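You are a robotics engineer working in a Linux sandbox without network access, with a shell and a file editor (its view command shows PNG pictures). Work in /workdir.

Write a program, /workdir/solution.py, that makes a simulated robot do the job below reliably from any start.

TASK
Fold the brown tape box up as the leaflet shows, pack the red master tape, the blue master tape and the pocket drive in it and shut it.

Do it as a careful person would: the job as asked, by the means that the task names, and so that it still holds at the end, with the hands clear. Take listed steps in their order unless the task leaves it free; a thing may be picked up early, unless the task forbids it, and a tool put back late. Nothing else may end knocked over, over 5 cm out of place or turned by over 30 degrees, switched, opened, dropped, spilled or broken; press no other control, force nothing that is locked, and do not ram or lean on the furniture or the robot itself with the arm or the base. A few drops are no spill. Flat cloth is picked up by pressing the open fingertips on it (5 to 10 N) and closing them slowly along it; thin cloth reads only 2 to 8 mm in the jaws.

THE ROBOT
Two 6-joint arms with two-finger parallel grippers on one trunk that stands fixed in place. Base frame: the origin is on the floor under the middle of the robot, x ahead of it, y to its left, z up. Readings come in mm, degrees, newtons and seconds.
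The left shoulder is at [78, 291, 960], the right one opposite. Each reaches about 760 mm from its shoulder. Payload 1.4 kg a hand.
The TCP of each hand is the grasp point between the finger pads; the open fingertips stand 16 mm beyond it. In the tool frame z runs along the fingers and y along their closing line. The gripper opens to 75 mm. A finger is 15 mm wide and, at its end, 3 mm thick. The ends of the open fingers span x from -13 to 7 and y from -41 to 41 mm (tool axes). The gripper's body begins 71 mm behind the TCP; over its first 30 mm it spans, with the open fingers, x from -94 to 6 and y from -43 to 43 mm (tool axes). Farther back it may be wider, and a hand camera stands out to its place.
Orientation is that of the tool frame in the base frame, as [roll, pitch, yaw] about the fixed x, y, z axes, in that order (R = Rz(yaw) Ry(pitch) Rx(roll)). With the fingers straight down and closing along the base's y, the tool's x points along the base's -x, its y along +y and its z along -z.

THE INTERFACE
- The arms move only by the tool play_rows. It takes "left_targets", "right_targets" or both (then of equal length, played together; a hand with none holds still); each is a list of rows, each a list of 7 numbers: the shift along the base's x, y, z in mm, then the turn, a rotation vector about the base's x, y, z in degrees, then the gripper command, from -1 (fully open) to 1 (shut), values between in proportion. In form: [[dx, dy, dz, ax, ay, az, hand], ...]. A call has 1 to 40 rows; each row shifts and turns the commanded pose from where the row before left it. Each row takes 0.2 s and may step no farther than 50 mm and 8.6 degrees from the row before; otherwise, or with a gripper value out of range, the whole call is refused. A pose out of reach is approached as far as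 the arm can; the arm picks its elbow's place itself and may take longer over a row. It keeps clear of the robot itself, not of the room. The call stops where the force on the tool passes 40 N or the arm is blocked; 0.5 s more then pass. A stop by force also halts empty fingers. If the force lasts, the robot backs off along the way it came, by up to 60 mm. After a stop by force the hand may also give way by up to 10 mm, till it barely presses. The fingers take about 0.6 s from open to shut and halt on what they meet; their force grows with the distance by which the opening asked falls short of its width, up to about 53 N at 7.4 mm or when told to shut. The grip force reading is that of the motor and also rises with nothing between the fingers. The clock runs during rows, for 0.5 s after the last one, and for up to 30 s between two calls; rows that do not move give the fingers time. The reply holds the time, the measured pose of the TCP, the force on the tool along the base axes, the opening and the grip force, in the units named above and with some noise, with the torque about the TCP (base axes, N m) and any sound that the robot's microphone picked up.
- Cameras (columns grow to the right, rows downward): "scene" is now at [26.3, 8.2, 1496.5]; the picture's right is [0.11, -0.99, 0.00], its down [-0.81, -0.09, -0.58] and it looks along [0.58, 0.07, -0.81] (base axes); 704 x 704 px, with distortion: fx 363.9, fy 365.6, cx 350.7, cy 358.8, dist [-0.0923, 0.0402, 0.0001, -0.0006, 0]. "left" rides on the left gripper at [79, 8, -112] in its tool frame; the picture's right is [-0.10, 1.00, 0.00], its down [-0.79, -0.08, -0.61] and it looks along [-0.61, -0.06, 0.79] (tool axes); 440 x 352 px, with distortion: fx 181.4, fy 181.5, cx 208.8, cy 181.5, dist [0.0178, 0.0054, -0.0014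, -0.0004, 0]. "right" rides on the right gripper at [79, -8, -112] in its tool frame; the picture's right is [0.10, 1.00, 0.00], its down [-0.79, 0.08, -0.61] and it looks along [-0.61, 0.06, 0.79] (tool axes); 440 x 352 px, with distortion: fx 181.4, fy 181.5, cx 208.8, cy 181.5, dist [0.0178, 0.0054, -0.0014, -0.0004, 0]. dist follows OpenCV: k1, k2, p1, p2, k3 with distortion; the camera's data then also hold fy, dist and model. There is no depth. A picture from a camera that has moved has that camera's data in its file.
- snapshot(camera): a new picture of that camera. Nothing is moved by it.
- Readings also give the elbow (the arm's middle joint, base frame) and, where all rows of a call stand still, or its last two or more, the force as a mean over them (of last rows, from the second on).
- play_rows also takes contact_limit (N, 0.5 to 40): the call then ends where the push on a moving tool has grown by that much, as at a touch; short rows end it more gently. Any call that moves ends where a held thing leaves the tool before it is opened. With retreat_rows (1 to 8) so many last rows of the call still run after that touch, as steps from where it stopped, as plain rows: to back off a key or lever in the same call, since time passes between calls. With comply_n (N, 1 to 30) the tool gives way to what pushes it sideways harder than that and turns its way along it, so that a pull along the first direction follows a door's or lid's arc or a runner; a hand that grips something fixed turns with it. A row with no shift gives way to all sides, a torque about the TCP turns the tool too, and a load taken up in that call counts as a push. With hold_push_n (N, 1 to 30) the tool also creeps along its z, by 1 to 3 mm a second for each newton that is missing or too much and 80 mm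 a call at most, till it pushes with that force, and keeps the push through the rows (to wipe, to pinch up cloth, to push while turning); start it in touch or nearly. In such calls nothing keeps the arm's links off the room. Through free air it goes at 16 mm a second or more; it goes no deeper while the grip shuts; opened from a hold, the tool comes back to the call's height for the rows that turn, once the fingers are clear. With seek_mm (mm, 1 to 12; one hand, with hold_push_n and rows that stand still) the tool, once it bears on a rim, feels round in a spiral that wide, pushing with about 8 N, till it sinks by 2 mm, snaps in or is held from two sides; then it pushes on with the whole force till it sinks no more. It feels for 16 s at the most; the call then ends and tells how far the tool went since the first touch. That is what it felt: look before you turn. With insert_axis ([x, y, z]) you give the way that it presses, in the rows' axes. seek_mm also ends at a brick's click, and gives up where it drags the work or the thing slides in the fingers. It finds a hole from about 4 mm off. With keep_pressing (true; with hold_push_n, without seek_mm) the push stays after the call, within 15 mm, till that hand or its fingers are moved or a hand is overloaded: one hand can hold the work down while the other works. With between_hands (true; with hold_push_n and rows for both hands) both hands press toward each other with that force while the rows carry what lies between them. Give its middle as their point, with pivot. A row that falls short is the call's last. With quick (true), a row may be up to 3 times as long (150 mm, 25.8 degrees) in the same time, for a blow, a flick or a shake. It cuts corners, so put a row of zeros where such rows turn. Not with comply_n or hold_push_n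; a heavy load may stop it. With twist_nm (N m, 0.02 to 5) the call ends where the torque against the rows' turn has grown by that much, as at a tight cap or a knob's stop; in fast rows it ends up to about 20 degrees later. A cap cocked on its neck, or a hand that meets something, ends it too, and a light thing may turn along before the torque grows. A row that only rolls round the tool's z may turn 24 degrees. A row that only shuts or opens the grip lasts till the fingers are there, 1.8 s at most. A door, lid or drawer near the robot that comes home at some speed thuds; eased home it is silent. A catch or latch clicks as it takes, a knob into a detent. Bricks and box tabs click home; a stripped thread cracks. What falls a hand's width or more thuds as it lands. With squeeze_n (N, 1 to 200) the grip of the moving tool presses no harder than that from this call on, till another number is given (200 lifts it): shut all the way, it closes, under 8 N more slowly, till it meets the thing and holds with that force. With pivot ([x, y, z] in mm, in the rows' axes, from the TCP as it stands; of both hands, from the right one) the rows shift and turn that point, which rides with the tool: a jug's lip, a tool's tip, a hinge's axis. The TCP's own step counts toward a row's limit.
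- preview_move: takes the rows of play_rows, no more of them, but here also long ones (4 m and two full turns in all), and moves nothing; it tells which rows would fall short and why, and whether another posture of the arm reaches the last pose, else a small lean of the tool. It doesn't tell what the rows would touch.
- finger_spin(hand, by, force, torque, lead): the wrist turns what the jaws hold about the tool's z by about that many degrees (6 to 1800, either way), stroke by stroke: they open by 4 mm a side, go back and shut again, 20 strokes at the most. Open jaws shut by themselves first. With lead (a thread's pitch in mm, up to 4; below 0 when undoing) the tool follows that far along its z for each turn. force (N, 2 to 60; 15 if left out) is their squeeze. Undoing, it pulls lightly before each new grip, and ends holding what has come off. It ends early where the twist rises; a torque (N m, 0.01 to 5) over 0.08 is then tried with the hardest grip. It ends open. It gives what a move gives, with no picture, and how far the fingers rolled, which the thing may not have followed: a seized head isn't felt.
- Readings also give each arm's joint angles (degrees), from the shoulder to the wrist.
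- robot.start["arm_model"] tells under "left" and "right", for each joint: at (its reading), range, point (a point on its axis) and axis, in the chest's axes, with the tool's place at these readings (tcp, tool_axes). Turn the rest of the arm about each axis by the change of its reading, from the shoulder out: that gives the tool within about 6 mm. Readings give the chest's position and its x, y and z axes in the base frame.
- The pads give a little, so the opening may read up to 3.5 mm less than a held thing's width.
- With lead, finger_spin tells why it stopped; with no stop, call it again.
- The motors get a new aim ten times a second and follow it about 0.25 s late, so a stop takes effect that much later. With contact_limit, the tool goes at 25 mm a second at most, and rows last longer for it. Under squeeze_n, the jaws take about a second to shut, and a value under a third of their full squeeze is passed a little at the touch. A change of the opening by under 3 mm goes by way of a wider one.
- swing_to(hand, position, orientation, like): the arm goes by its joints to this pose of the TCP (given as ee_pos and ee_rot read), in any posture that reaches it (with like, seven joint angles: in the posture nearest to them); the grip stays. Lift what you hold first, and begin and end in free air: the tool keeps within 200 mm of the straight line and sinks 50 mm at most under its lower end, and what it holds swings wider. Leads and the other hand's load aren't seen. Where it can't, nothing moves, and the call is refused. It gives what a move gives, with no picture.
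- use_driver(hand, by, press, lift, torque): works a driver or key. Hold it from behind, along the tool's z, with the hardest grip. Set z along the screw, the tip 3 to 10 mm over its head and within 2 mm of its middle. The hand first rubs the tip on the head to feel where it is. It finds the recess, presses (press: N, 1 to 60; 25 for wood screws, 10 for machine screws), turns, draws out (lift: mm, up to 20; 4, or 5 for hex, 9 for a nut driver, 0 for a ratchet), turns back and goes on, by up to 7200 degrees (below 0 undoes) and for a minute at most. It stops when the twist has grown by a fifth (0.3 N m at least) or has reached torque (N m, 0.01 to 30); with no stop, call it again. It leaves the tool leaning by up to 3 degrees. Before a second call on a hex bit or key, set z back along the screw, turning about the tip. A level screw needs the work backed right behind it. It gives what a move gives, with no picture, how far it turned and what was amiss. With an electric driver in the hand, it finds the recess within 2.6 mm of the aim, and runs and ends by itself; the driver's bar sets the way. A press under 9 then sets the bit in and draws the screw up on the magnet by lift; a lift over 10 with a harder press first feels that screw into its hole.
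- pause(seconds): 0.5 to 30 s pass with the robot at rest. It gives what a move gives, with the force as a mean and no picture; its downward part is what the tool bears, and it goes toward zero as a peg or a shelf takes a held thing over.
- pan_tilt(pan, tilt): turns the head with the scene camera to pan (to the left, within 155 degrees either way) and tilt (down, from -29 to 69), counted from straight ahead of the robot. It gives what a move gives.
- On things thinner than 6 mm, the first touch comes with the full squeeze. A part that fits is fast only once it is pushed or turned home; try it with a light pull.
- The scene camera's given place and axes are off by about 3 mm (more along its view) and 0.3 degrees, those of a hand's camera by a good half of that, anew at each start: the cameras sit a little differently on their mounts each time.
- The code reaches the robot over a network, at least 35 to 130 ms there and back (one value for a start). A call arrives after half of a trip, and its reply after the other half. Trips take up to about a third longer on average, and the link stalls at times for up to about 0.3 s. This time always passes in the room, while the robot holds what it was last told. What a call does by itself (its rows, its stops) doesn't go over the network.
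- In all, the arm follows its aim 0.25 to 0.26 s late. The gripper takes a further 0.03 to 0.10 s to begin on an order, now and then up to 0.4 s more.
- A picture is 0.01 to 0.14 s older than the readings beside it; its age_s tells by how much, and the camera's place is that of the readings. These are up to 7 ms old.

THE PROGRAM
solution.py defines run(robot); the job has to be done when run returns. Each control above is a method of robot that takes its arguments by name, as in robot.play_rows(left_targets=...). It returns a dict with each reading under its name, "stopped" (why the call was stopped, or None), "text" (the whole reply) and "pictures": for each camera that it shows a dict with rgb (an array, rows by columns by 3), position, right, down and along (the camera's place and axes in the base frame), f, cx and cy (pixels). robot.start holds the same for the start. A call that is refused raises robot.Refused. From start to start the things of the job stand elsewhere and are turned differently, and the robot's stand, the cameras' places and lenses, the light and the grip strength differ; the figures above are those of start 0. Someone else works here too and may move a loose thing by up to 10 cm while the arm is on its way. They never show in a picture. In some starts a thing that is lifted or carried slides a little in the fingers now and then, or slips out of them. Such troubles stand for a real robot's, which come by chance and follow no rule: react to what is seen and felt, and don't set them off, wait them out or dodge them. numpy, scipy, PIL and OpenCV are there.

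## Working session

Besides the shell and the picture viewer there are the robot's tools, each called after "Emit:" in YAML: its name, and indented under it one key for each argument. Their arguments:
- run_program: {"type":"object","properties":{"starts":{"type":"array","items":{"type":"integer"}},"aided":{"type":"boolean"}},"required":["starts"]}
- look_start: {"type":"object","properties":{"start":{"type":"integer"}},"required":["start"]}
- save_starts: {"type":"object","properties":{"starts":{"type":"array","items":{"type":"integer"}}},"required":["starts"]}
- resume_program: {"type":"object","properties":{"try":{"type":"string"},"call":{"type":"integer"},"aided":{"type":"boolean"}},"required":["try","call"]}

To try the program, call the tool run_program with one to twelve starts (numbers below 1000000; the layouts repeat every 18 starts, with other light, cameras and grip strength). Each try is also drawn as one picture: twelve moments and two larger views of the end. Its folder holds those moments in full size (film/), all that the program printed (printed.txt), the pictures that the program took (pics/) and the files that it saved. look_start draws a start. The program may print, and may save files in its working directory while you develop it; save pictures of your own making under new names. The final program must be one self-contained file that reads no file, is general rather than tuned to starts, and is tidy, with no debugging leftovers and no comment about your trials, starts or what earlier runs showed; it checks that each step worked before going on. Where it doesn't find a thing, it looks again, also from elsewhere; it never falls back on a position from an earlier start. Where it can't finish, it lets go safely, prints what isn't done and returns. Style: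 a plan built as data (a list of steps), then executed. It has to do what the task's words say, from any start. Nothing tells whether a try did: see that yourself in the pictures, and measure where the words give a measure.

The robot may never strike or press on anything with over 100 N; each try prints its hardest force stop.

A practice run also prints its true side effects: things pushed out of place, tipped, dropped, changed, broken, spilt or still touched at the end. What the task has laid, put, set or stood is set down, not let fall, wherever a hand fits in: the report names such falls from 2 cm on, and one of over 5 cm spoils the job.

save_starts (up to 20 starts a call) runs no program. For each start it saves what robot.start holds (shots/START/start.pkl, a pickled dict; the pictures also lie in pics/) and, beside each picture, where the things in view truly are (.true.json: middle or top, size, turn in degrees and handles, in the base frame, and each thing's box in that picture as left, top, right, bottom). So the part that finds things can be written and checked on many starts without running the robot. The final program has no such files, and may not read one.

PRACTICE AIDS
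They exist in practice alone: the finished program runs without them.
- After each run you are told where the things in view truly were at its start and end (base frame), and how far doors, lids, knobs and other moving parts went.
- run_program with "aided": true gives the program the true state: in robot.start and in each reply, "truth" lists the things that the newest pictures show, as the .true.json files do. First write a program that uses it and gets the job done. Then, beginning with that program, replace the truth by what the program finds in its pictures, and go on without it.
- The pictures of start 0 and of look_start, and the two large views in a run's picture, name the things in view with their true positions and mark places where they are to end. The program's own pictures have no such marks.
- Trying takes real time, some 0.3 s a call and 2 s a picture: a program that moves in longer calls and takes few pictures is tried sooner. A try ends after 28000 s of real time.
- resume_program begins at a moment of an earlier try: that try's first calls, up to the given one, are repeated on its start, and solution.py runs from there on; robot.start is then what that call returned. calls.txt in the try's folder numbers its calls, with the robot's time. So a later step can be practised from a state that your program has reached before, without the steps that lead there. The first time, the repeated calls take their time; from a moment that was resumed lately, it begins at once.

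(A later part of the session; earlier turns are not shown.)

```bash
cd /workdir; cat src/p3_box.py src/p7_items.py src/p8_lid.py src/p9_plan.py src/zz_dev.py
```

```text
# ---------------------------------------------------------------- the box

CARD = 3.0


def mirrored(half):
    return half + [(-x, y) for x, y in half[::-1]]


def box_panels():
    """For each panel of the flat blank: its parent, a point and the axis of its crease, and its outline.

    The box's x runs across it, away from the robot; its y runs from the front wall to the lid.
    """
    panels = {}

    def add(name, parent, pivot, axis, outline):
        panels[name] = (parent, vec(*pivot, 0), vec(*axis, 0), np.array([(x, y, 0.0) for x, y in outline]))

    add("base", None, (0, 0), (1, 0), mirrored([(91.5, -97), (91.5, 96)]))
    add("front wall", "base", (0, -97), (-1, 0), mirrored([(93, -148), (93, -97)]))
    add("wall top", "front wall", (0, -148), (-1, 0), mirrored([(90, -154.5), (90, -148)]))
    add("inner wall", "wall top", (0, -154.5), (-1, 0),
        mirrored([(32, -204.5), (33, -207.5), (67, -207.5), (68, -204.5), (87, -204.5), (89.5, -154.5)]))
    add("back wall", "base", (0, 96), (1, 0), mirrored([(92, 96), (92, 147)]))
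    add("lid", "back wall", (0, 147), (1, 0), mirrored([(87.5, 147), (87.5, 331)]))
    add("flap", "lid", (0, 331), (1, 0), mirrored([(82, 331), (71, 371)]))
    for s, name in ((1, "far"), (-1, "near")):
        def sided(outline):
            return [(s * x, y) for x, y in outline][::s]
        add(name + " side", "base", (s * 91.5, 0), (0, -s), sided([(91.5, -93.5), (143, -93.5), (143, 93), (91.5, 93)]))
        add(name + " front ear", name + " side", (0, -93.5), (-1, 0),
            sided([(94.5, -154), (131.5, -154), (141.5, -134), (141.5, -93.5), (94.5, -93.5)]))
        add(name + " back ear", name + " side", (0, 93), (1, 0),
            sided([(94.5, 93), (141.1, 93), (141.1, 131.5), (131.3, 151), (94.5, 151)]))
        add(name + " wing", "lid", (s * 86.5, 0), (0, -s),
            sided([(86.5, 151), (104, 160), (119, 178), (130, 199), (130, 306), (86.5, 323)]))
    return panels


PANELS = box_panels()
CREASES = [name for name in PANELS if name != "base"]


def placed_panels(angles):
    """The frame of each panel's middle plane in the box's frame, for the angles of the creases."""
    frames = {"base": Frame(Z * CARD / 2, np.eye(3))}
    for name, angle in zip(CREASES, angles):
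        parent, pivot, axis, _ = PANELS[name]
        bend, above = turn(axis * angle), frames[parent]
        frames[name] = Frame(above.origin + above.axes @ (pivot - bend @ pivot), above.axes @ bend)
    return frames


def rim_points(name, step=6.0):
    """Points along a panel's outline, its direction at each, and whether they lie on the panel's crease."""
    parent, pivot, axis, outline = PANELS[name]
    points, directions = [], []
    for a, b in zip(outline, np.roll(outline, -1, 0)):
        length = np.linalg.norm(b - a)
        count = int(length / step)
        points += [a + (b - a) * (i + 0.5) / count for i in range(count)]
        directions += [(b - a) / length] * count
    return np.array(points), np.array(directions), np.linalg.norm(np.cross(points - pivot, axis), axis=1) < 0.1 * bool(parent)


def slab(name):
    """The planes that bound a panel, without its tabs."""
    corners = np.maximum(PANELS[name][3], vec(-999, -204.5, 0))
    return np.unique(ConvexHull(np.vstack([corners + Z * CARD / 2, corners - Z * CARD / 2])).equations.round(6), axis=0)


RIMS = {name: rim_points(name) for name in PANELS}
SLABS = {name: slab(name) for name in PANELS}


def first_met(frames, eye, points):
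    """The index of the first panel that the ray from an eye through each point meets; one past the last for none."""
    depths = np.full((len(frames) + 1, len(points)), 1e6)
    for depth, (name, frame) in zip(depths, frames.items()):
        planes = SLABS[name]
        rate = (points - eye) @ frame.axes @ planes[:, :3].T + 1e-9
        crossing = -(planes[:, :3] @ frame.local(eye) + planes[:, 3]) / rate
        enter, leave = np.where(rate < 0, crossing, 0).max(1), np.where(rate > 0, crossing, np.inf).min(1)
        depth[:] = np.where(enter < leave, enter, np.inf)
    return depths.argmin(0)


def on_table(pose):
    return Frame(vec(*pose[:2], TABLE), rz(pose[2]))


# ---------------------------------------------------------------- the things to pack

GRIP_HEIGHT = 6.0
SPARE_SPOTS = [vec(x, y) for x in range(300, 470, 20) for y in range(-230, -500, -20)]


def grasp_of(job, name):
    """The grasp of a thing from above that the right hand can take, if any."""
    x, y, yaw = job.items[name]
    grasps = [Goal(vec(x, y, TABLE + GRIP_HEIGHT), rz(wrap(yaw, 180) + spin) @ DOWN, OPEN) for spin in (0, -180, 180)]
    return next((goal for goal in grasps if x > 265 and job.rig.reaches("right", goal, 8)), None)


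def spare_spot(job, name):
    """A free place on the desk, well within the right hand's reach."""
    others = [pose[:2] for other, pose in job.items.items() if other != name and other not in job.packed]

    def merit(spot):
        room = min([np.linalg.norm(spot - other) for other in others] + [125, 50 + gap_to_box(job, spot)])
        return room - 0.08 * np.linalg.norm(spot - job.items[name][:2])
    return max((spot for spot in SPARE_SPOTS if spot[0] > job.desk_edge + 65), key=merit)


def gap_to_box(job, spot):
    """How far a spot lies outside the flat blank's bounds."""
    x, y, _ = job.box.local(vec(*spot[:2], TABLE))
    return np.hypot(max(abs(x) - 143, 0), max(-208 - y, y - 371, 0))


def in_the_way(job, name):
    x, y, _ = job.items[name]
    return gap_to_box(job, (x, y)) < 62 or not grasp_of(job, name) or (y > -175 and abs(x - job.station("walls")[0]) < 215)


def sight(job, name, goal):
    """Hovers over a thing and looks; says whether it lies where it was taken to be."""
    job.rig.travel(right=goal.but(place=vec(*goal.place[:2], TABLE + 75)))
    view, expected = job.eyes.take("right"), job.items[name]
    score, pose = job.eyes.refine(view, name, expected, 32.0)
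    check_item(job, view, name, score, pose)  # DEV
    if score < 0.33:
        job.find_items()
        return False
    job.items[name] = pose
    return np.linalg.norm(pose[:2] - expected[:2]) < 20


def drag_item(job, name):
    """Presses a fingertip on a thing that is too far or too near to be grasped and draws it toward a free place."""
    def touch():
        spot = vec(*job.items[name][:2], TABLE + THICK)
        if spot[0] < 300:
            return Goal(spot, ry(12) @ DOWN, 0)
        outward = atan2d(*(spot - shoulder("right"))[1::-1])
        leaning = [Goal(spot, rz(outward) @ ry(-lean) @ rz(90) @ DOWN, 0) for lean in range(0, 51, 5)]
        return next((goal for goal in leaning if job.rig.reaches("right", goal, 15)), leaning[-1])
    if sight(job, name, touch().but(opening=OPEN)):
        shift = vec(*(spare_spot(job, name) - job.items[name][:2]), 0)
        job.rig.go("right", touch().but(place=touch().place + 35 * Z, rows=3))
        end = touch().but(place=touch().place + shift * min(1.0, 200 / np.linalg.norm(shift)))
        slide(job.rig, "right", [touch(), end], 6.0, 0.3)
        job.find_items()


def pick_up(job, name):
    """Grasps a thing and lifts it a little; says whether that was done."""
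    rig, grasp = job.rig, grasp_of(job, name)
    if grasp is None:
        drag_item(job, name)
        return False
    grasp = sight(job, name, grasp) and grasp_of(job, name)
    if not grasp:
        return False
    rig.go("right", grasp.but(place=grasp.place + 30 * Z), grasp.but(pace=10.0), grasp.but(rows=1))
    shut = grasp.but(opening=0)
    rig.go("right", shut, shut.but(rows=4))
    tell(job, 'right', 'grasp')  # DEV
    if abs(rig.width("right") - ITEMS[name][1] + 1) > 5:
        rig.go("right", grasp.but(rows=3), grasp.but(place=grasp.place + 40 * Z))
        job.find_items()
        return False
    rig.carrying = True
    rig.go("right", shut.but(place=grasp.place + 24 * Z, pace=10.0))
    return True


def set_down(job, name, goal):
    rig, loose = job.rig, goal.but(opening=ITEMS[name][1] + 7)
    rig.go("right", goal.but(place=goal.place + 10 * Z, pace=14.0), goal.but(pace=6.0), goal.but(force=-1.0 * Z, rows=2))
    tell(job, 'right', 'put')  # DEV
    rig.carrying = False
    rig.go("right", loose.but(rows=3), loose.but(place=goal.place + 66 * Z, pace=14.0))


def clear_desk(job):
    """Puts the things that lie on the blank, or where it will be worked on, aside."""
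    for _ in range(12):
        names = [name for name in ITEMS if in_the_way(job, name)]
        if not names:
            return
        name = min(names, key=lambda name: job.items[name][0])
        if pick_up(job, name):
            goal = Goal(vec(*spare_spot(job, name), TABLE + GRIP_HEIGHT), DOWN, 0)
            job.rig.travel(30.0, right=goal.but(place=goal.place + 24 * Z))
            set_down(job, name, goal)
            job.find_items()
    raise Trouble("the things could not be put aside")


def pack(job, name, x, y, spin):
    """Lays a thing at its place in the box."""
    bring_box(job, "packing")
    job.find_items()
    if not any(pick_up(job, name) for _ in range(8)):
        raise Trouble("the %s could not be picked up" % name)
    put = lambda height: Goal(job.box.at(x, y, height), job.box.axes @ rz(spin) @ DOWN, 0)
    job.approach("right", lambda: put(74), height=74.0)
    job.rig.go("right", put(74))
    set_down(job, name, put(CARD + GRIP_HEIGHT))
    job.packed.append(name)
    job.eyes.moved(spread=2.0)


# ---------------------------------------------------------------- the lid

def shut_lid(job):
    rig = job.rig
    bring_box(job, "packing")
    clamp = lambda height, opening: Goal(job.box.at(0, -94, height), job.box.axes @ DOWN, opening, pace=16.0)
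    job.approach("right", lambda: clamp(75, 30))
    rig.go("right", clamp(75, 30), clamp(32, 30), clamp(32, 0).but(rows=3), clamp(32, 0).but(force=-6 * Z, rows=3), squeeze=16)
    tell(job, 'right', 'clamp')  # DEV

    def by_flap(angle, opening, height=18.0):
        return Goal(job.box.at(*(vec(-20, 96, 1.5) + rx(angle) @ vec(0, 232, height))), job.box.axes @ rx(0.85 * angle + 8) @ DOWN, opening, pace=20.0)
    job.approach("left", lambda: by_flap(0, 34, 65))
    box = job.box
    rig.go("left", by_flap(0, 34), by_flap(0, 0).but(rows=3), *[by_flap(angle, 0) for angle in (10, 20, 30, 42, 55)], by_flap(55, 0).but(rows=12))
    tell(job, 'left', 'flap up')  # DEV
    rig.go("left", *[by_flap(angle, 0) for angle in (42, 30, 20)], by_flap(20, 34).but(rows=2), by_flap(20, 34, 65))
    tell(job, 'left', 'flap off')  # DEV

    def pushing(hinge, lever, angle, lean, force, gap=0.0):
        along, normal = vec(0, cosd(angle), sind(angle)), vec(0, -sind(angle), cosd(angle))
        return Goal(box.at(*(vec(-10, *hinge) + lever * along - (4 + gap) * normal)), box.axes @ rx(-lean) @ DOWN, 0, TIP,
                    [(TIP, force * box.axes @ normal)], pace=20.0)
    low, top = (96, 1.5), (96, 52.5)
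    rig.go("left", pushing(low, 275, 32, 30, 0), pushing(low, 270, 7, 60, 0), pushing(low, 205, 8, 60, 0))
    tell(job, 'left', 'under')  # DEV
    rig.go("left", *[pushing(low, 205, angle, lean, 1) for angle, lean in ((20, 60), (35, 60), (50, 55), (65, 50), (80, 45), (92, 40))])
    tell(job, 'left', 'up')  # DEV
    rig.go("left", *[pushing(top, 155, angle, lean, 1.5) for angle, lean in ((105, 35), (118, 30))])
    tell(job, 'left', '118')  # DEV
    rig.go("right", clamp(32, 30).but(rows=3), clamp(66, 30), Goal(box.at(0, -190, 80), box.axes @ rx(30) @ DOWN, 0), squeeze=200)
    for angle in (135, 150, 160, 167, 171, 175, 180):
        rig.go("left", pushing(top, 155, angle, (180 - angle) / 2, 1.5))
        tell(job, 'left', 'down')  # DEV
        if angle in (160, 171): keep(job, job.eyes.take('right'), tag='lid')  # DEV
    for force in (6, 12, 20):
        rig.go("left", pushing(top, 155, 180, 0, force).but(rows=8))
        tell(job, 'left', 'press')  # DEV
    keep(job, job.eyes.take('right'), tag='lid')  # DEV
    lift_off(rig, "left", 60)
    tell(job, 'left', 'off')  # DEV
    keep(job, job.eyes.take('right'), tag='lid')  # DEV
    for crease in ("back wall", "lid"):
        job.eyes.folded(crease, 90, 2.0)
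    job.overview()


# ---------------------------------------------------------------- the plan

PLAN = [
    ("find the box and the things", survey),
    ("put the things aside", clear_desk),
    ("fold up the far side", fold_panel, "far side", 82, 165),
    ("fold up the near side", fold_panel, "near side", 79, 165),
    ("fold in the ears", fold_ears),
    ("roll and lock the front wall", fold_front),
    ("fold up the far wing", fold_panel, "far wing", 88, 158),
    ("fold up the near wing", fold_panel, "near wing", 88, 158),
    ("fold up the flap", fold_panel, "flap", 96, 164),
    ("pack the pocket drive", pack, "pocket drive", 0, 46, 0),
    ("pack the red tape", pack, "red tape", 36, -32, 90),
    ("pack the blue tape", pack, "blue tape", -36, -32, 90),
    ("shut the lid", shut_lid),
]
ATTEMPTS = 3


def attempt(job, action, arguments):
    """Does one step; after a trouble it clears the hands, looks anew and tries again. Gives the last trouble, if any."""
    trouble = None
    for _ in range(ATTEMPTS):
        try:
            if trouble:
                job.rig.back_off()
                job.overview()
            action(job, *arguments)
            return None
        except (Trouble, job.rig.robot.Refused) as error:
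            trouble = error
            print("trouble:", error)
            say('TROUBLE', str(error)[:150], REC.angles())  # DEV
    return trouble


def run(robot):
    job = Job(robot)
    globals()['JOB'] = job  # DEV
    for index, (title, action, *arguments) in enumerate(PLAN):
        say('=====', title, 't=%.0f' % job.rig.reading['time'], REC.angles())  # DEV
        trouble = attempt(job, action, arguments)
        if trouble and GO_ON: continue  # DEV
        if trouble:
            job.rig.back_off()
            print("Not done: %s (%s)." % ("; ".join(step[0] for step in PLAN[index:]), trouble))
            return
    print("The box is folded, packed and shut.")


# ================================================================ DEV
import pickle, time, os, glob, traceback
np.set_printoptions(suppress=True, precision=1, linewidth=220)
CAL={'left':vec(0.04,0.14,0.42,2.73,0.65,1.93,0.03,0.23,0.31,22.4,.6,2.7),'right':vec(-0.15,-0.11,-0.79,1.62,0.16,1.13,0.03,0.25,0.72,8.9,.4,2.1)}
NAMES={'right side':'far side','left side':'near side','right front ear':'far front ear','left front ear':'near front ear','right back ear':'far back ear','left back ear':'near back ear','right lid wing':'far wing','left lid wing':'near wing','lid flap':'flap'}
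SHORT={'far side':'fS','near side':'nS','far front ear':'fFE','near front ear':'nFE','far back ear':'fBE','near back ear':'nBE','far wing':'fW','near wing':'nW','flap':'fl','front wall':'FW','wall top':'WT','inner wall':'IW','back wall':'BW','lid':'lid'}
class Rec:
    def __init__(s,r,n0=0):
        s._r=r; s.start=r.start; s.Refused=r.Refused; s.n0=n0; s.log=[('start',{},{k:v for k,v in r.start.items() if k!='pictures'})]; s.f=open('log.txt','w'); s.truth={}; s.told={}; s.views=[]; s.items=[]; s.fresh=set(); s.see(r.start)
    def see(s,o):
        T=o.get('truth') or []
        if T: s.fresh=set(); s.items=[t for t in T if 'box' not in t['name']] or s.items
        for t in T:
            n=t['name'].replace('brown tape box','').strip(); n=NAMES.get(n,n); s.truth[n]=t; s.fresh.add(n)
    def __getattr__(s,n):
        def f(**k):
            t0=time.time(); o=getattr(s._r,n)(**k); o['wall']=time.time()-t0; s.log.append((n,k,{a:b for a,b in o.items() if a!='pictures'})); s.see(o); return o
        return f
    def n(s): return s.n0+len(s.log)-1
    def p(s,*a): print('#%d'%s.n(),*a,file=s.f,flush=True)
    def save(s): s.p('wall %.0f'%sum(l[2].get('wall',0) for l in s.log),'sim',max(l[2].get('time') or 0 for l in s.log)); pickle.dump(s.log,open('log.pkl','wb')); DRY or [pickle.dump(s.views[i:i+20],open('views%02d.pkl'%(i//20),'wb')) for i in range(0,len(s.views),20)]
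    def angles(s):
        b=s.truth.get('')
        if not b or 'centre' not in b: return ''
        
        t='box(%d,%d,%d)%d/%d '%(*b['centre'][:2],b['centre'][2]-751,b['yaw'],b['tilt']);old,s.lastbox=s.__dict__.get('lastbox'),t
        return (t if t!=old else '')+' '.join('%s=%.0f'%(SHORT[k],t['now']) for k,t in s.truth.items() if k in SHORT and k in s.fresh and s.news(k,t))
    def news(s,k,t):
        if abs(t.get('now',0)-s.told.get(k,0))<1.5: return False
        s.told[k]=t.get('now',0);return True
REC=None
try: RUN=int(os.path.basename(os.getcwd())[:3]);START=int(os.getcwd().split('start')[-1])
except ValueError: RUN=START=0
def say(*a): REC.p(*a)
def tell(job,hand,tag='',frame=None):
    rig=job.rig;f=frame or job.box;g=rig.goal[hand]
    say(tag,hand[0],'want',f.local(g.place).round().astype(int),'is',f.local(rig.where(hand,g.point)).round().astype(int),'F',(f.axes.T@rig.force(hand)).round().astype(int),'w%.0f'%rig.width(hand),REC.angles(),[l[:60] for l in rig.reading['text'].split('\n') if not l.startswith(('left','right','time','chest','head','stop'))] or '')
VARIANTS=(1,2,3);DRY=False;GO_ON=False;OVERRIDE=False;STOP=99
def keep(job,view,**k):
    if not DRY: REC.views.append(dict(n=REC.n(),cam=view.camera,pic=view.picture,joints=view.joints,openings=view.openings,laden=view.laden,state=job.eyes.state.copy(),cov=job.eyes.covariance.astype('f'),truth={n:t['now'] if 'now' in t else (t.get('centre'),t.get('yaw')) for n,t in REC.truth.items()},items=REC.items,**k))
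def check(job,view,found,guesses,tag=''):
    tag=tag or next(iter(guesses[0]),'');E=job.eyes;keep(job,view,found=found,tag=tag,guesses=guesses,prior=job.eyes.before);b=REC.truth.get('');L=getattr(E,'last',((0,0),0,0));txt=''
    if b:
        d=E.pose-vec(*b['centre'][:2],b['yaw']);bad={n:t['now'] for n,t in REC.truth.items() if n in SHORT and 'now' in t and n in REC.fresh and abs(E.angle(n)-t['now'])>(3 if n==tag else 9)}
        txt='d%s '%d+' '.join('%s:%.0f/%.0f'%(SHORT[n],E.angle(n),a) for n,a in bad.items())
        if OVERRIDE:
            for n,a in bad.items():
                if abs(E.angle(n)-a)>6 and (n!=tag or OVERRIDE>1): E.folded(n,a,2.)
            if OVERRIDE>1 and np.abs(d).max()>22: E.state[:3]-=d
    if (tag in CREASES and view.camera!='scene' and (not b or tag in bad)) or not found or (b and (set(bad)-{tag} or np.abs(d).max()>9)) or min(L[0])<.6: say('look',view.camera[0],'' if found else 'FAILED',tag,'%.0f'%E.angle(tag) if tag in CREASES else '','%.2f %.2f s%.0f n%d'%(*L[0],L[1],L[2]),txt)
def check_item(job,view,name,score,pose):
    keep(job,view,item=name,score=score,pose=pose);T=[t for t in REC.items if ('drive' in t['name'])==('drive' in name)];e=''
    if T: t=min(T,key=lambda t:np.hypot(*(pose[:2]-t['centre'][:2])));e=np.r_[pose[:2]-t['centre'][:2],wrap(pose[2]-t['yaw'],180)]
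    if view.camera!='scene' or score<.48 or (T and np.abs(e).max()>11): say('item',view.camera[0],name,'%.2f'%score,pose.round(),e)
def safe(f):
    def g(*a,**k):
        try: f(*a,**k)
        except Exception: say('HOOK',traceback.format_exc()[-200:])
    return g
check,check_item,tell=safe(check),safe(check_item),safe(tell)
real_run=run
def run(robot):
    global REC
    REC=Rec(robot);del PLAN[STOP:]
    try: real_run(REC)
    except Exception: say(traceback.format_exc()[-900:])
    finally: say('END',REC.angles());REC.save()
_doubt=Eyes.doubt
def doubt(self,*a): _doubt(self,*a);self.before=(self.state.copy(),self.covariance.astype('f'))
Eyes.doubt=doubt
```

```bash
cd /workdir; cat src/p4_eyes.py
```

```text
# ---------------------------------------------------------------- seeing

def gripper_parts(opening, laden):
    """Corners, in the tool frame, of convex pieces that cover a gripper and what it holds."""
    parts = [[(x, y, z) for x in (-94, 8) for y in (-49, 49) for z in (-69, -108)],
             [(x, y, z) for x in (-78, -10) for y in (-34, 34) for z in (-100, -160)]]
    if laden:
        parts.append([(x, y, z) for x in (-58, 58) for y in (-32, 32) for z in (4, 25)])
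    for s in (1, -1):
        levels = ((-6, 3, 4, 17), (-27, 4, 10, -10), (-78, 7, 26, -75))
        parts.append([(x, s * (opening / 2 + y), z) for low, high, thick, z in levels for x in (low, high) for y in (-1, thick)])
    return [np.array(part, float) for part in parts]


CUBE = np.array([(x, y, z) for x in (-1, 1) for y in (-1, 1) for z in (-1, 1)], float)


class View:
    """A picture, with the arms' readings at its time."""

    def __init__(self, camera, picture, rig):
        self.camera, self.picture = camera, picture
        self.rgb = picture["rgb"].astype(np.float32)
        self.joints = {hand: rig.joints(hand) for hand in HANDS}
        self.openings = {hand: rig.width(hand) for hand in HANDS}
        self.laden = {hand: rig.laden(hand) for hand in HANDS}
        u, _, vt = np.linalg.svd(np.stack([picture[name] for name in ("right", "down", "along")], 1))
        self.given = Frame(picture["position"], u @ vt)
        self.brown = cv2.GaussianBlur(self.rgb[..., 0] - 0.55 * self.rgb[..., 2], (0, 0), 0.7)
        self.green = cv2.GaussianBlur(0.6 * self.rgb[..., 1], (0, 0), 0.7)
        self.light = cv2.GaussianBlur(self.rgb[..., 0], (0, 0), 2.0) + 25

    def pixels(self, points):
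        """Where points, given in the camera's frame, show."""
        p = self.picture
        depth = np.maximum(points[..., 2], 8.0)
        x, y = points[..., 0] / depth, points[..., 1] / depth
        k1, k2, p1, p2, _ = p["dist"]
        r = np.minimum(x * x + y * y, 2.5)
        scale = 1 + k1 * r + k2 * r * r
        return np.stack([p["f"] * (x * scale + 2 * p1 * x * y + p2 * (r + 2 * x * x)) + p["cx"],
                         p["fy"] * (y * scale + p1 * (r + 2 * y * y) + 2 * p2 * x * y) + p["cy"]], -1)

    def blank_mask(self):
        return np.zeros(self.rgb.shape[:2], np.uint8)

    def paint(self, mask, points):
        """Fills the convex hull of points, given in the camera's frame."""
        points = points[points[:, 2] > 8]
        if len(points) > 2:
            hull = cv2.convexHull(np.round(np.clip(self.pixels(points), -4000, 4000) * 4).astype(np.int32))
            cv2.fillConvexPoly(mask, hull, 1, shift=2)


def sample(image, pixels, order=1, outside=0.0):
    return map_coordinates(image, [pixels[..., 1], pixels[..., 0]], order=order, cval=outside)


class Outline:
    """Points on the box's edges in a view, for a camera pose in the box's frame and the creases' angles.

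    Edges show where card ends, and where a standing panel borders on a level one, which is lit better.
    Their normals point away from the brighter side.
    """

    def __init__(self, view, camera, angles, hidden):
        self.view, self.hidden, frames, found = view, hidden, placed_panels(angles), []
        facing = [np.sign(frame.local(camera.origin)[2]) for frame in frames.values()]
        lit = np.array([side * frame.axes[2, 2] for side, frame in zip(facing, frames.values())] + [0.0])
        for index, (name, frame) in enumerate(frames.items()):
            points, directions, on_crease = RIMS[name]
            across = np.cross(directions, points - frame.local(camera.origin)) * -facing[index]
            across /= np.linalg.norm(across, axis=1)[:, None]
            outward = np.sign(across[:, 2])
            outer_face = np.where(outward * frame.axes[2, 2] < -0.7, -outward, outward)
            for inner, face in [(0, outer_face), (1, np.full(len(points), facing[index]))][:1 + int(lit[index] < 0.5)]:
                shift = np.outer(face, Z) + np.cross(Z, directions) * (on_crease & (face > 0))[:, None]
                found.append(np.column_stack([np.tile((index, inner), (len(points), 1)), points + shift * CARD / 2, directions, across]))
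        found = np.vstack(found)
        self.panel, self.inner, self.points, self.directions = found[:, 0].astype(int), found[:, 1] > 0, found[:, 2:5], found[:, 5:8]
        places, across = self.in_box(angles, self.points), self.in_box(angles, found[:, 8:], 0)
        self.at, depth = view.pixels(camera.local(places)), camera.local(places)[:, 2]
        along, beside = (view.pixels(camera.local(places + step)) - self.at for step in (self.in_box(angles, self.directions, 0), across))
        scale = np.linalg.norm(along, axis=1) + 1e-9
        self.normals = along[:, ::-1] * vec(1, -1) / scale[:, None]
        pixels_per_mm = (beside * self.normals).sum(1) + 1e-9
        self.normals *= (np.sign(pixels_per_mm) * (1 - 2 * self.inner))[:, None]
        self.weights = np.minimum(1.0, 1.5 * scale)
        keep = (depth > 40) & (scale > 0.1)
        for reach in (-3.0, 3.0):
            keep &= sample(hidden, self.at + reach * self.normals, 0, 1) == 0
        for reach in (3.0, 5.0, -2.0):
            met = first_met(frames, camera.origin, (places + across * (reach / np.abs(pixels_per_mm))[:, None])[keep])
            if reach > 0:
                keep[keep] = np.where(self.inner[keep], lit[met] > 0.9, met == len(frames))
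            else:
                keep[keep] = ~self.inner[keep] | (met == self.panel[keep])
        for name in ("panel", "inner", "points", "directions", "at", "normals", "weights"):
            setattr(self, name, getattr(self, name)[keep])

    def in_box(self, angles, vectors, are_points=1):
        frames = list(placed_panels(angles).values())
        axes, origins = np.array([f.axes for f in frames]), np.array([f.origin for f in frames])
        return np.einsum("nij,nj->ni", axes[self.panel], vectors) + are_points * origins[self.panel]

    def pixels(self, camera, angles):
        return self.view.pixels(camera.local(self.in_box(angles, self.points)))

    def profiles(self, reach):
        """How sharp an edge there is, from 0 to 1, at each half pixel along each point's normal."""
        offsets = np.arange(-reach - 1, reach + 1.1, 0.5)
        pixels = self.at[:, None] + self.normals[:, None] * offsets[:, None]
        level = np.where(self.inner[:, None], sample(self.view.green, pixels), sample(self.view.brown, pixels))
        clear = sample(self.hidden, pixels, 0, 1) == 0
        drop = (level[:, :-4] - level[:, 4:]) * clear[:, :-4] * clear[:, 4:]
        return offsets[2:-2], drop, np.tanh(np.maximum(drop, 0) / (0.16 * sample(self.view.light, pixels[:, 2:-2], outside=25)))

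    def edges(self, reach):
        """For each point, how far along its normal the nearest edge lies, and how much that counts."""
        offsets, drop, sharp = self.profiles(reach + 1)
        peak = np.clip((np.maximum(drop, 0) * np.exp(-0.5 * (offsets / reach) ** 2)).argmax(1), 1, len(offsets) - 2)
        before, best, after = (drop[np.arange(len(peak)), peak + k] for k in (-1, 0, 1))
        between = np.clip(0.5 * (before - after) / np.minimum(before - 2 * best + after, -1e-6), -1, 1)
        return offsets[peak] + 0.5 * between, self.weights * sharp[np.arange(len(peak)), peak] ** 2

    def crosswise(self, angles):
        """For each point, how much its edge runs across the box rather than along it."""
        return np.clip(2 - 2 * self.in_box(angles, self.directions, 0)[:, 1] ** 2, 0, 1)

    def support(self, reach=1.5):
        """For each point, how well the picture shows an edge there."""
        return self.profiles(reach)[2].max(1) if len(self.at) else np.zeros(0)


ITEMS = {"pocket drive": (96.0, 50.0), "red tape": (80.0, 58.0), "blue tape": (80.0, 58.0)}
THICK = 16.0
MAT_DEPTH = 320.0

POSE, ANGLES = slice(0, 3), slice(3, 17)
ARM = {"left": slice(17, 29), "right": slice(29, 41)}
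MOUNT = {"left": slice(41, 47), "right": slice(47, 53), "scene": slice(53, 59)}
STATES, UNKNOWNS = 59, 21
ARM_SPREAD = vec(1.0, 1.0, 1.2, 2.5, 2.0, 2.0, 0.08, 0.15, 0.4, 14, 10, 8)


class Eyes:
    """A Kalman filter over the box's pose, its creases, and the errors of the arms and cameras."""

    def __init__(self, rig):
        self.rig, self.state, spread = rig, np.zeros(STATES), np.full(STATES, 0.02)
        for hand in HANDS:
            self.state[ARM[hand]][6:9] = 0.03, 0.25, 0.5
            spread[ARM[hand]] = ARM_SPREAD
            spread[MOUNT[hand]] = 1.3, 1.3, 1.8, 0.17, 0.17, 0.17
            rig.errors[hand] = self.state[ARM[hand]]
        spread[MOUNT["scene"]] = 2.5, 2.5, 3.5, 0.25, 0.25, 0.25
        self.covariance = np.diag(spread ** 2)
        self.random = np.random.default_rng(0)

    @property
    def pose(self):
        return self.state[POSE].copy()

    @property
    def box(self):
        return on_table(self.pose)

    def angle(self, crease):
        return self.state[ANGLES][CREASES.index(crease)]

    def expect(self, index, value, spread):
        self.state[index] = value
        self.covariance[index, :] = self.covariance[:, index] = 0
        self.covariance[index, index] = spread ** 2

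    def folded(self, crease, angle, spread=3.0):
        self.expect(ANGLES.start + CREASES.index(crease), angle, spread)

    def moved(self, pose=None, spread=4.0):
        """The box was touched, or put at a pose."""
        if pose is not None:
            self.state[POSE] = pose
        self.covariance[POSE, POSE] += np.diag(vec(spread, spread, spread / 3) ** 2)

    def doubt(self, amount, camera):
        """Lets the box's pose and its folded creases drift by some share of their range, and a camera's arm a little."""
        self.moved(spread=12 * amount)
        self.covariance[ANGLES, ANGLES] += np.diag((np.abs(self.state[ANGLES]) > 2) * (7 * amount) ** 2)
        if camera in HANDS:
            self.covariance[ARM[camera], ARM[camera]] += np.diag((0.04 * ARM_SPREAD) ** 2)

    def take(self, camera):
        self.rig.wait(0.5)
        return View(camera, self.rig.robot.snapshot(camera=camera)["pictures"][camera], self.rig)

    def camera(self, view, state=None):
        """Where a view's camera truly is."""
        state = self.state if state is None else state
        frame = view.given
        if view.camera in HANDS:
            q = view.joints[view.camera]
            read, true = Frame(*forward(view.camera, q)[:2]), Frame(*true_pose(view.camera, q, state[ARM[view.camera]]))
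            mount = frame.seen_from(read)
            frame = Frame(true.at(*mount.origin), true.axes @ mount.axes)
        return frame.nudged(state[MOUNT[view.camera]])

    def hidden(self, view):
        """The part of a view that the robot itself covers."""
        mask, camera = view.blank_mask(), self.camera(view)
        if view.camera == "scene":
            view.paint(mask, camera.local(np.array([(x, y, 960) for x in (-40, 130) for y in np.linspace(-360, 360, 7)])))
        for hand in HANDS:
            errors = self.state[ARM[hand]]
            tcp, axes, joints, _ = forward(hand, bent(hand, view.joints[hand], errors))
            tool = Frame(tcp + errors[9:12], axes).seen_from(camera)
            parts = gripper_parts(view.openings[hand], view.laden[hand])
            if hand != view.camera:
                parts.append(np.vstack([vec(85, 0, -118) + 28 * CUBE, vec(-10, 0, -135) + 14 * CUBE]))
                for a, b, radius in zip(joints[1:4], joints[2:5], (48, 42, 42)):
                    ends = camera.local(np.array([a, b]) + errors[9:12])
                    view.paint(mask, np.vstack([end + radius * CUBE for end in np.linspace(*ends, 4)]))
            for part in parts:
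                view.paint(mask, tool.world(part))
        return cv2.dilate(mask, np.ones((5, 5), np.uint8))

    def outline(self, view, angles=None):
        return Outline(view, self.camera(view).seen_from(self.box), self.state[ANGLES] if angles is None else angles,
                       self.hidden(view))

    def fit(self, view, guesses=({},)):
        """Fits the box's silhouette to a view, for each guess at the angles of creases; says whether the box was found."""
        hidden, trials, before = self.hidden(view), [], (self.state.copy(), self.covariance.copy())
        for guess in guesses:
            for crease, angle in guess.items():
                self.folded(crease, angle, 7.0)
            trials.append(self.trial(view, hidden))
            self.state[:], self.covariance = before[0], before[1].copy()
        _, state, covariance = max(trials, key=lambda trial: trial[0])
        if state is None:
            return False
        self.state[:], self.covariance = state, covariance
        return True

    def trial(self, view, hidden):
        """The score of the best silhouette near the expected one, and the filter's state and covariance with it."""
        failure = -np.inf, None, None
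        seen = lambda state: self.camera(view, state).seen_from(on_table(state[POSE]))
        camera, angles = seen(self.state), self.state[ANGLES].copy()
        # The unknowns: a nudge of the camera, changes of the angles, and how far blur shifts all edges.
        link = np.zeros((UNKNOWNS, STATES))
        for i, step in enumerate(0.01 * np.eye(STATES)):
            other = seen(self.state + step).seen_from(camera)
            link[:6, i] = np.r_[other.origin, turn_of(other.axes)] / 0.01
        link[6:-1, ANGLES] = np.eye(len(CREASES))
        jitter = vec(0.6, 0.6, 0.6, 0.25, 0.25, 0.25) * (0.25 if view.camera == "scene" else 1.0)
        prior = link @ self.covariance @ link.T + np.diag(np.r_[jitter, np.zeros(len(CREASES)), 0.4] ** 2)
        firmness, change = np.linalg.inv(prior), np.zeros(UNKNOWNS)
        for reach in (None, 6.0, 4.0, 2.5, 2.0):
            outline = Outline(view, camera.nudged(change), angles + change[6:-1], hidden)
            if len(outline.at) < 25:
                return failure
            shift = lambda c: ((outline.pixels(camera.nudged(c), angles + c[6:-1]) - outline.at) * outline.normals).sum(1) + c[-1]
            slopes = np.stack([(shift(change + 0.05 * e) - change[-1]) / 0.05 for e in np.eye(UNKNOWNS)], 1)
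            if reach is None:
                change = self.search(outline, slopes, prior)
                continue
            edge, trust = outline.edges(reach)
            step = np.zeros(UNKNOWNS)
            for _ in range(6):
                weights = 0.6 * trust / (1 + ((edge - change[-1] - slopes @ step) / (0.35 * reach)) ** 2) ** 2
                information = slopes.T @ (slopes * weights[:, None]) + firmness
                step = np.linalg.solve(information, slopes.T @ (weights * (edge - change[-1])) - firmness @ change)
            change = change + step
        support, surprise = outline.support(), change @ firmness @ change
        crosswise = outline.crosswise(angles + change[6:-1])
        shares = [(share @ support + 2) / (share.sum() + 2) for share in outline.weights * np.array([crosswise, 1 - crosswise])]
        self.last = shares, surprise, len(support)  # DEV
        if min(shares) < 0.45 or np.mean(shares) < 0.55 or surprise > 80:
            return failure
        gain = self.covariance @ link.T @ firmness
        return (outline.weights @ (support - 0.45) - 0.1 * surprise, self.state + gain @ change,
                self.covariance - gain @ (prior - np.linalg.inv(information)) @ gain.T)

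    def search(self, outline, slopes, prior):
        """The change, among those that the prior allows, that lays the most points on edges."""
        reach = float(np.clip(np.ceil(3 * np.sqrt(np.einsum("ij,jk,ik->i", slopes, prior, slopes)).max()), 4, 45))
        offsets, _, sharp = outline.profiles(reach)
        root, middle, spread = np.linalg.cholesky(prior), np.zeros(UNKNOWNS), 1.3 * np.eye(UNKNOWNS)
        for blur in np.geomspace(reach / 6, 0.8, 7):
            soft = cv2.GaussianBlur(cv2.dilate(sharp, np.ones((1, 2 * int(blur) + 1))), (0, 1), 2 * blur) * outline.weights[:, None]
            trials = middle + self.random.normal(size=(1200, UNKNOWNS)) @ spread.T
            index = np.clip(np.round((trials @ (slopes @ root).T - offsets[0]) * 2), 0, len(offsets) - 1).astype(int)
            scores = soft[np.arange(len(soft)), index].sum(1) - 0.3 * (trials ** 2).sum(1)
            best = trials[np.argsort(-scores)[:60]]
            middle, spread = best.mean(0), np.linalg.cholesky(1.3 * np.cov(best.T) + 1e-4 * np.eye(UNKNOWNS))
        return root @ middle

    def overhead(self, view, image, frame, count, pitch, height):
        """An image of a view, redrawn as from above at a height, count cells to each side of a frame's origin."""
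        line = pitch * np.arange(-count, count + 1, dtype=np.float32)
        plane = frame.seen_from(self.camera(view))
        origin, axes = plane.at(0, 0, height).astype(np.float32), plane.axes.astype(np.float32)
        pixels = view.pixels(origin + line[:, None, None] * axes[:, 0] + line[:, None] * axes[:, 1]).astype(np.float32)
        return cv2.remap(image, pixels, None, cv2.INTER_LINEAR)

    def match(self, view, names, centre, reach, pitch, yaws):
        """For each named item, the score and the pose of its best match near a centre."""
        image = np.dstack([np.log(view.rgb + 20), 1 - self.hidden(view)]).astype(np.float32)
        cells, margin = int(reach / pitch), int(64 / pitch)
        line, best = pitch * np.arange(-cells - margin, cells + margin + 1), {name: (-np.inf, None) for name in names}
        size = lambda length: 2 * int(length / pitch / 2) + 1
        step = max(1, int(round((2.5 if view.camera == "scene" else 1.5) / pitch)))

        def at(plane, x, y):
            i, j = (margin + int(round(d / pitch)) for d in (x, y))
            return plane[i:i + 2 * cells + 1, j:j + 2 * cells + 1]
        for yaw in yaws:
            frame = on_table((*centre, yaw))
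            eye = frame.local(self.camera(view).origin)
            foot, top = (self.overhead(view, image, frame, cells + margin, pitch, height) for height in (0, THICK))
            edges = {}
            for axis in (0, 1):
                sharp = []
                for plane in (foot, top):
                    smooth = cv2.blur(plane, (size(20), 1) if axis == 0 else (1, size(20)))
                    ahead, behind = np.roll(smooth, step, axis), np.roll(smooth, -step, axis)
                    change = cv2.transform(cv2.absdiff(ahead, behind), np.array([[1, 1, 1, 0]], np.float32))
                    sharp.append(np.where(ahead[..., 3] + behind[..., 3] > 1.9, change / (change + 0.25), 0.3))
                for sign in (1, -1):
                    faces_eye = np.expand_dims(sign * (eye[axis] - line) > 0, 1 - axis)
                    edges[axis, sign] = np.where(faces_eye, *sharp)
            patch = cv2.blur(top, (size(12), size(50)))
            label, body = at(patch, 0, 14), at(patch, 0, -14)
            lighter = (label[..., :3].sum(-1) > body[..., :3].sum(-1))[..., None]
            label, body = np.where(lighter, label, body), np.where(lighter, body, label)
            tint = body[..., 0] - body[..., 1] - label[..., 0] + label[..., 1]
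            strip = cv2.blur(top[..., 1], (size(4), size(32)))
            lettering = np.minimum(at(strip, 0, 10), at(strip, 0, -10)) - at(strip, 0, 0)
            colours = {"pocket drive": np.minimum(0.03 + 2 * lettering, label[..., 2] - np.log(72)),
                       "red tape": np.minimum(tint, body[..., 0] - body[..., 1] - 0.2),
                       "blue tape": np.minimum(0.1 - tint, body[..., 2] - body[..., 0] - 0.2)}
            x, y = (line[margin:-margin] + (frame.origin @ frame.axes)[axis] for axis in (0, 1))
            unlikely = np.maximum(0.8 - np.minimum(label[..., 3], body[..., 3]), 0) + np.maximum(np.hypot(x[:, None], y) - 780, 0) / 300
            for name in names:
                sides = []
                for (axis, sign), edge in edges.items():
                    out, along = ITEMS[name][axis] / 2, ITEMS[name][1 - axis] / 2 - 12
                    spots = np.linspace(-along, along, 2 + 2 * axis)
                    sides.append(sum(at(edge, *(sign * out, spot)[::1 - 2 * axis]) - 0.5 * at(edge, *(sign * (out + 10), spot)[::1 - 2 * axis])
                                     for spot in spots) / len(spots))
                score = (sum(sides) / 4 + np.minimum.reduce(sides)) / 2 + 2 * np.minimum(colours[name] - 0.15, 0) - unlikely
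                if score.max() > best[name][0]:
                    cell = np.array(np.unravel_index(score.argmax(), score.shape))
                    best[name] = float(score.max()), vec(*frame.at(*(pitch * (cell - cells)))[:2], yaw)
        return best

    def refine(self, view, name, pose, reach=16.0):
        """The score and the pose of an item's best match near a place."""
        _, pose = self.match(view, [name], pose[:2], reach, 1.5, np.arange(0, 180, 3.0))[name]
        return self.match(view, [name], pose[:2], 5.0, 1.0, pose[2] + np.arange(-3, 3.1, 1.0))[name]

    def locate(self, view, guesses):
        """Searches the whole desk for the box, as it is now folded."""
        middle, cells, pitch, margin = vec(440, 130), 75, 4.0, 110
        image = self.overhead(view, np.dstack([view.brown, view.light, 1 - self.hidden(view)]), on_table((*middle, 0)),
                              cells + margin, pitch, CARD)
        brown, clear = cv2.GaussianBlur(image[..., 0], (0, 0), 1.0), cv2.erode(image[..., 2], np.ones((5, 5)))
        slope = np.stack(np.gradient(brown), -1) * (clear / (0.05 * image[..., 1] + 1e-3))[..., None]
        ways = [np.tanh(-slope @ vec(cosd(a), sind(a))).astype(np.float32) for a in range(0, 360, 15)]
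        camera, best = self.camera(view), (-np.inf, None)
        rows = columns = 2 * cells + 1
        for yaw in np.arange(-60, 61, 2.0):
            box = on_table((*middle, yaw))
            outline = Outline(view, camera.seen_from(box), self.state[ANGLES], view.blank_mask())
            rays = box.world(outline.in_box(self.state[ANGLES], outline.points)[~outline.inner]) - camera.origin
            spots = camera.origin + rays * (TABLE + CARD - camera.origin[2]) / rays[:, 2:]
            planes = np.cross(camera.axes[:, :2] @ (outline.normals[~outline.inner, ::-1] * vec(-1, 1)).T, rays.T, axis=0).T
            score = np.zeros((rows, columns), np.float32)
            for (i, j), plane in zip(np.round((spots - box.origin)[:, :2] / pitch).astype(int) + margin, planes):
                score += ways[int(round(atan2d(plane[1], plane[0]) / 15)) % 24][i:i + rows, j:j + columns]
            if score.max() / len(spots) > best[0]:
                cell = np.array(np.unravel_index(score.argmax(), score.shape))
                best = score.max() / len(spots), (*(middle + pitch * (cell - cells)), yaw)
        if np.any(np.abs(best[1] - self.pose) > (10, 10, 4)):
            for index, (value, spread) in enumerate(zip(best[1], (8.0, 8.0, 3.0))):
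                self.expect(index, value, spread)
        return self.fit(view, guesses)

    def desk_edge(self, view):
        """The x of the desk's near edge, from the two long edges of the mat that lies along it."""
        middle, cells, pitch = 440.0, 160, 2.5
        image = self.overhead(view, np.dstack([np.log(view.rgb[..., 2] + 20), 1 - self.hidden(view)]),
                              on_table((middle, -150, 0)), cells, pitch, 0)
        rise = (np.tanh(2 * (image[4:, :, 0] - image[:-4, :, 0])) * (image[4:, :, 1] * image[:-4, :, 1] > 0.9)).sum(1)
        depth = int(MAT_DEPTH / pitch)
        both = rise[depth:] + 0.5 * cv2.dilate(rise, np.ones((7, 1))).ravel()[:-depth]
        return middle + pitch * (both.argmax() + 2 - cells)
```

```bash
cd /workdir; cat dev/full.py dev/mk.sh dev/ed.py dev/dry.py; ls dev runs | head -150
```

```text
import pickle,glob,sys,types
for f in sorted(glob.glob('/workdir/src/p[0-9]*.py')): exec(compile(open(f).read(),f,'exec'))
np.set_printoptions(suppress=True,precision=1,linewidth=220)
def views(r,s): return sum([pickle.load(open(f,'rb')) for f in sorted(glob.glob('/workdir/runs/%03d_start%d/views*.pkl'%(r,s)))],[])
def mkjob(state=None,edge=250):
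    st=pickle.load(open('/workdir/shots/0/start.pkl','rb'));j=Job(types.SimpleNamespace(start=st));j.desk_edge=edge
    if state is not None: j.eyes.state[:]=state
    return j
def say(*a): pass
class FakeRig(Rig):
    def __init__(s): s.errors={}
    def laden(s,h): return False
def mkview(d):
    rig=FakeRig();rig.reading={**{h+'_joint angles':np.insert(d['joints'][h],2,0) for h in HANDS},**{h+'_grip_width':d['openings'][h] for h in HANDS}}
    v=View(d['cam'],d['pic'],rig);v.laden=d['laden'];return v
def truepose(d): c,y=d['truth'][''];return vec(*c[:2],y)
def flatish(d): return d['truth'][''][0][2]<754
def trueangles(d): return np.array([d['truth'].get(n,0) for n in CREASES],float)
def reference(V,rounds=2):
    E=Eyes(FakeRig());vs=[(d,mkview(d)) for d in V if 'found' in d and flatish(d)];P0=E.covariance.copy()
    for r in range(rounds):
        E.covariance=P0*(1 if r==0 else .3);ok=0
        for d,v in vs:
            if r==0 and not ok: E.state[17:]=vs[4][0]['state'][17:]
            for i,(a,s) in enumerate(zip(truepose(d),(.6,.6,.35))): E.expect(i,a,s)
            for n,a in zip(CREASES,trueangles(d)): E.folded(n,a,.7)
            ok+=E.fit(v)
    return E,ok,len(vs)
def relerr(d,ref,hand,state=None):
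    state=d['state'] if state is None else state;q=d['joints'][hand]
    f=lambda s,p:(lambda t,R:on_table(p).local(t+R@TIP))(*true_pose(hand,q,s[ARM[hand]]))
    return f(state,state[:3])-f(ref,truepose(d))
def sheet(ims,n=4,f='/workdir/pics/a.png'):
    ims=list(ims)+[ims[0]*0]*(-len(ims)%n);cv2.imwrite(f,np.vstack([np.hstack(ims[i:i+n]) for i in range(0,len(ims),n)])[:,:,::-1])
def show(v,k=1.4,g=.7): return cv2.resize(((v.rgb/255.)**g*255).astype('uint8'),None,fx=k,fy=k,interpolation=cv2.INTER_CUBIC)
def crop(v,im,k): 
    if v.camera!='scene': return im[::-1,::-1].copy()
    h,w=round(352*k),round(440*k);return im[int(230*k):int(230*k)+h,int(60*k):int(60*k)+w].copy()
def draw(E,v,k=1.2,angles=None):
    im=show(v,k);o=E.outline(v,angles)
    for u,s,i in zip(o.at,o.support(),o.inner): cv2.circle(im,tuple(((u+.5)*k-.5).round().astype(int)),1,((0,255,0),(0,120,255))[int(i)] if s>.5 else (255,0,0),-1)
    return crop(v,im,k)
def attruth(d,ref):
    E=Eyes(FakeRig());E.state[:]=ref;E.state[:3]=truepose(d);E.state[ANGLES]=trueangles(d);return E
def getref(r,s):
    import os;f='/workdir/runs/%03d_start%d/ref.pkl'%(r,s)
    if not os.path.exists(f): pickle.dump(reference([d for d in views(r,s) if 'found' in d][:70])[0].state,open(f,'wb'))
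    return pickle.load(open(f,'rb'))
#!/bin/bash
# mk.sh 'python overrides'
cd /workdir/src; cat p[0-9]*.py zz_dev.py > ../solution.py; echo "$1" >> ../solution.py; python3 -m py_compile ../solution.py
def sub(f,a,b,n=1):
    s=open(f).read(); assert a in s,(f,a); open(f,'w').write(s.replace(a,b,n))
def between(f,a,b,new):
    s=open(f).read(); i=s.index(a); j=s.index(b,i) if b else len(s); open(f,'w').write(s[:i]+new+s[j:])
S='/workdir/src/';C=S+'p1_core.py';R=S+'p2_rig.py';B=S+'p3_box.py';Ey=S+'p4_eyes.py';J=S+'p5_job.py';F=S+'p6_fold.py';I=S+'p7_items.py';L=S+'p8_lid.py';P=S+'p9_plan.py';D=S+'zz_dev.py'
import pickle,json,os,sys,types,numpy as np
os.makedirs('/tmp/dry',exist_ok=True);os.chdir('/tmp/dry')
EDGE={9:150,**{s:200 for s in(1,2,8,11,12,14)},4:250,16:250,6:350,17:350}
def one(S):
    M=types.ModuleType('sol');G=M.__dict__
    exec(compile(open('/workdir/solution.py').read(),'solution.py','exec'),G);vec=G['vec']
    T=json.load(open(f'/workdir/shots/{S}/pics/000_scene.true.json'))['things']
    b=[t for t in T if t['name']=='brown tape box'][0];its=sorted([t for t in T if 'box' not in t['name']],key=lambda t:'drive' not in t['name'])
    W=dict(pose=vec(*b['centre'][:2],b['yaw']),items={n:vec(*t['centre'][:2],t['yaw']) for n,t in zip(G['ITEMS'],its)},held=None,ang={});notes=[]
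    for n in G['ITEMS']: W['items'].setdefault(n,vec(500,-200,0))
    class Mock:
        class Refused(Exception):pass
        def __init__(s):
            s.start=pickle.load(open(f'/workdir/shots/{S}/start.pkl','rb'))
            s.P={h:list(G['forward'](h,np.array(s.start[h+'_joint angles'])[[0,1,3,4,5,6]])[:2]) for h in('left','right')};s.o=dict(s.start,stopped=None,text='')
        def play_rows(s,**k):
            o=dict(s.o)
            for h in('left','right'):
                rows=k.get(h+'_targets') or []
                for r in rows:
                    assert len(rows)<=40 and np.linalg.norm(r[:3])<=50 and np.linalg.norm(r[3:6])<=8.6 and abs(r[6])<=1,r
                    s.P[h]=[s.P[h][0]+r[:3],G['turn'](r[3:6])@s.P[h][1]];q,e=G['inverse'](h,*s.P[h])
                    o[h+'_joint angles']=[*q[:2],0,*q[2:]];o[h+'_grip_width']=37.5*(1-r[6])
                    if h=='right' and r[6]==1 and W['held']: o[h+'_grip_width']=G['ITEMS'][W['held']][1]
            o['time']+=.2*max(len(k.get(h+'_targets') or []) for h in('left','right'))+.6;s.o=o;return dict(o)
        def swing_to(s,hand,position,orientation,like=None):
            s.P[hand]=[np.array(position),G['Rotation'].from_euler('xyz',orientation,degrees=True).as_matrix()];return s.play_rows(**{hand+'_targets':[[0]*6+[1-s.o[hand+'_grip_width']/37.5]]})
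        def pause(s,seconds):s.o['time']+=seconds;return dict(s.o)
        def pan_tilt(s,**k):return dict(s.o)
        def snapshot(s,camera):return dict(pictures={camera:s.start['pictures'][camera]},time=s.o['time'])
    E=G['Eyes']
    def fit(s,v,g=({},),**k):
        s.state[:3]=W['pose']
        for crease,a in g[0].items(): s.folded(crease,W['ang'].get(crease,a))
        return True
    E.fit=E.locate=fit;E.take=lambda s,c:types.SimpleNamespace(camera=c);E.desk_edge=lambda s,v:EDGE.get(S,300)
    om=E.moved
    def moved(s,pose=None,spread=4):
        if pose is not None: W['pose']=pose.copy()
    E.moved=moved
    E.match=lambda s,v,names,*a,**k:{n:(.6,W['items'][n]) for n in names}
    def refine(s,v,n,*a,**k):
        if v.camera=='right': W['held']=n
        return .6,W['items'][n].copy()
    E.refine=refine
    def wrapf(name,after,holder=None):
        f=getattr(holder,name) if holder else G[name]
        def g(*a,**k): r=f(*a,**k);after(*a,**k);return r
        setattr(holder,name,g) if holder else G.__setitem__(name,g)
    def slid(rig,hand,path,*a):
        if hand=='left': notes.append('dragbox')
        else: W['items'][W['held']][:2]+=(path[-1].place-path[0].place)[:2];notes.append('drag')
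        W['held']=None
    def put(job,n,goal,*a): W['items'][n]=vec(*goal.place[:2],0);W['held']=None;notes.append('put')
    def stroked(p,a,f,*_):
        c=[n for n,v in G['PINCHES'].items() if v[0]==p.spot][0];W['ang'][c]=5 if a<2 else 22 if a<15 else 40 if a<30 else 65 if a<55 else 98
        if a<2: notes.append('%s:%d'%(G['SHORT'][c],p.lean(p.job.box)))
    wrapf('slide',slid);wrapf('set_down',put);wrapf('stroke',stroked,G['Pinch'])
    o_at=G['Rig'].order_for;seen={}
    def order_for(self,hand,goal):
        r=o_at(self,hand,goal);q=self.wanted[hand];p,R=G['true_pose'](hand,q,self.errors[hand]);e=np.linalg.norm(G['turn_of'](R@goal.axes.T));d=np.linalg.norm(p+R@goal.point-goal.place)
        if (e>3 or d>2) and goal.place[2]<815:
            f=sys._getframe();st=[]
            while f: st.append(f.f_code.co_name);f=f.f_back
            key=[n for n in st if n not in('order_for','move','go','travel','approach','follow','g','<genexpr>')][0]+':'+hand[0];seen[key]=np.maximum(seen.get(key,0),(round(e),round(d)))
        return r
    G['Rig'].order_for=order_for;G['DRY']=True;G['print']=lambda *a,**k:print(*a,**k) if 'file' in k else None
    G['check']=G['check_item']=G['keep']=lambda *a,**k:None
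    if os.path.exists('/workdir/dev/dry_more.py'): exec(open('/workdir/dev/dry_more.py').read(),dict(G=G,W=W,E=E))
    G['run'](Mock());t=open('log.txt').read()
    print(S,t[t.index('Traceback'):] if 'Traceback' in t else t.splitlines()[-1].split('sim')[1][:4],*notes,{k:v.tolist() for k,v in seen.items()},*{l.split(' ',1)[1] for l in t.splitlines() if 'TROUBLE' in l})
for S in map(int,sys.argv[1:]) if sys.argv[1:] else range(18): one(S)
dev:
ba.py
blk.py
cam.py
common.py
core.py
d1.py
dry.py
e1.py
e10.py
e11.py
e12.py
e2.py
e3.py
e4.py
e5.py
e6.py
e7.py
e8.py
e9.py
ed.py
exp_sweep.py
f1.py
f2.py
f3.py
f4.py
fitk.py
flatfit.py
full.py
hv.py
kin.py
lag.py
last.sh
lib.py
lib0.py
lib1.py
mk.sh
model.py
mont.py
old_skills.py
rig0.py
t.py

runs:
002_start17
003_start17
004_start14
005_start14
006_start14
007_start14
008_start14
009_start14
010_start14
011_start14
012_start14
013_start14
014_start14
015_start14
016_start14
017_start14
018_start14
019_start14
020_start14
021_start14
022_start14
023_start14
024_start14
025_start0
025_start1
025_start14
025_start2
026_start14
027_start14
028_start14
029_start14
030_start14
031_start14
032_start14
033_start14
034_start14
035_start14
036_start14
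037_start14
038_start14
039_start14
040_start0
040_start13
040_start15
040_start17
040_start2
040_start5
040_start8
040_start9
041_start12
041_start14
041_start17
041_start5
042_start14
042_start17
042_start5
043_start12
043_start14
043_start16
044_start12
044_start14
044_start16
045_start12
046_start12
046_start14
046_start4
047_start22
047_start4
047_start40
048_start22
048_start4
048_start40
049_start0
049_start12
049_start17
049_start4
050_start22
050_start30
050_start32
050_start35
```

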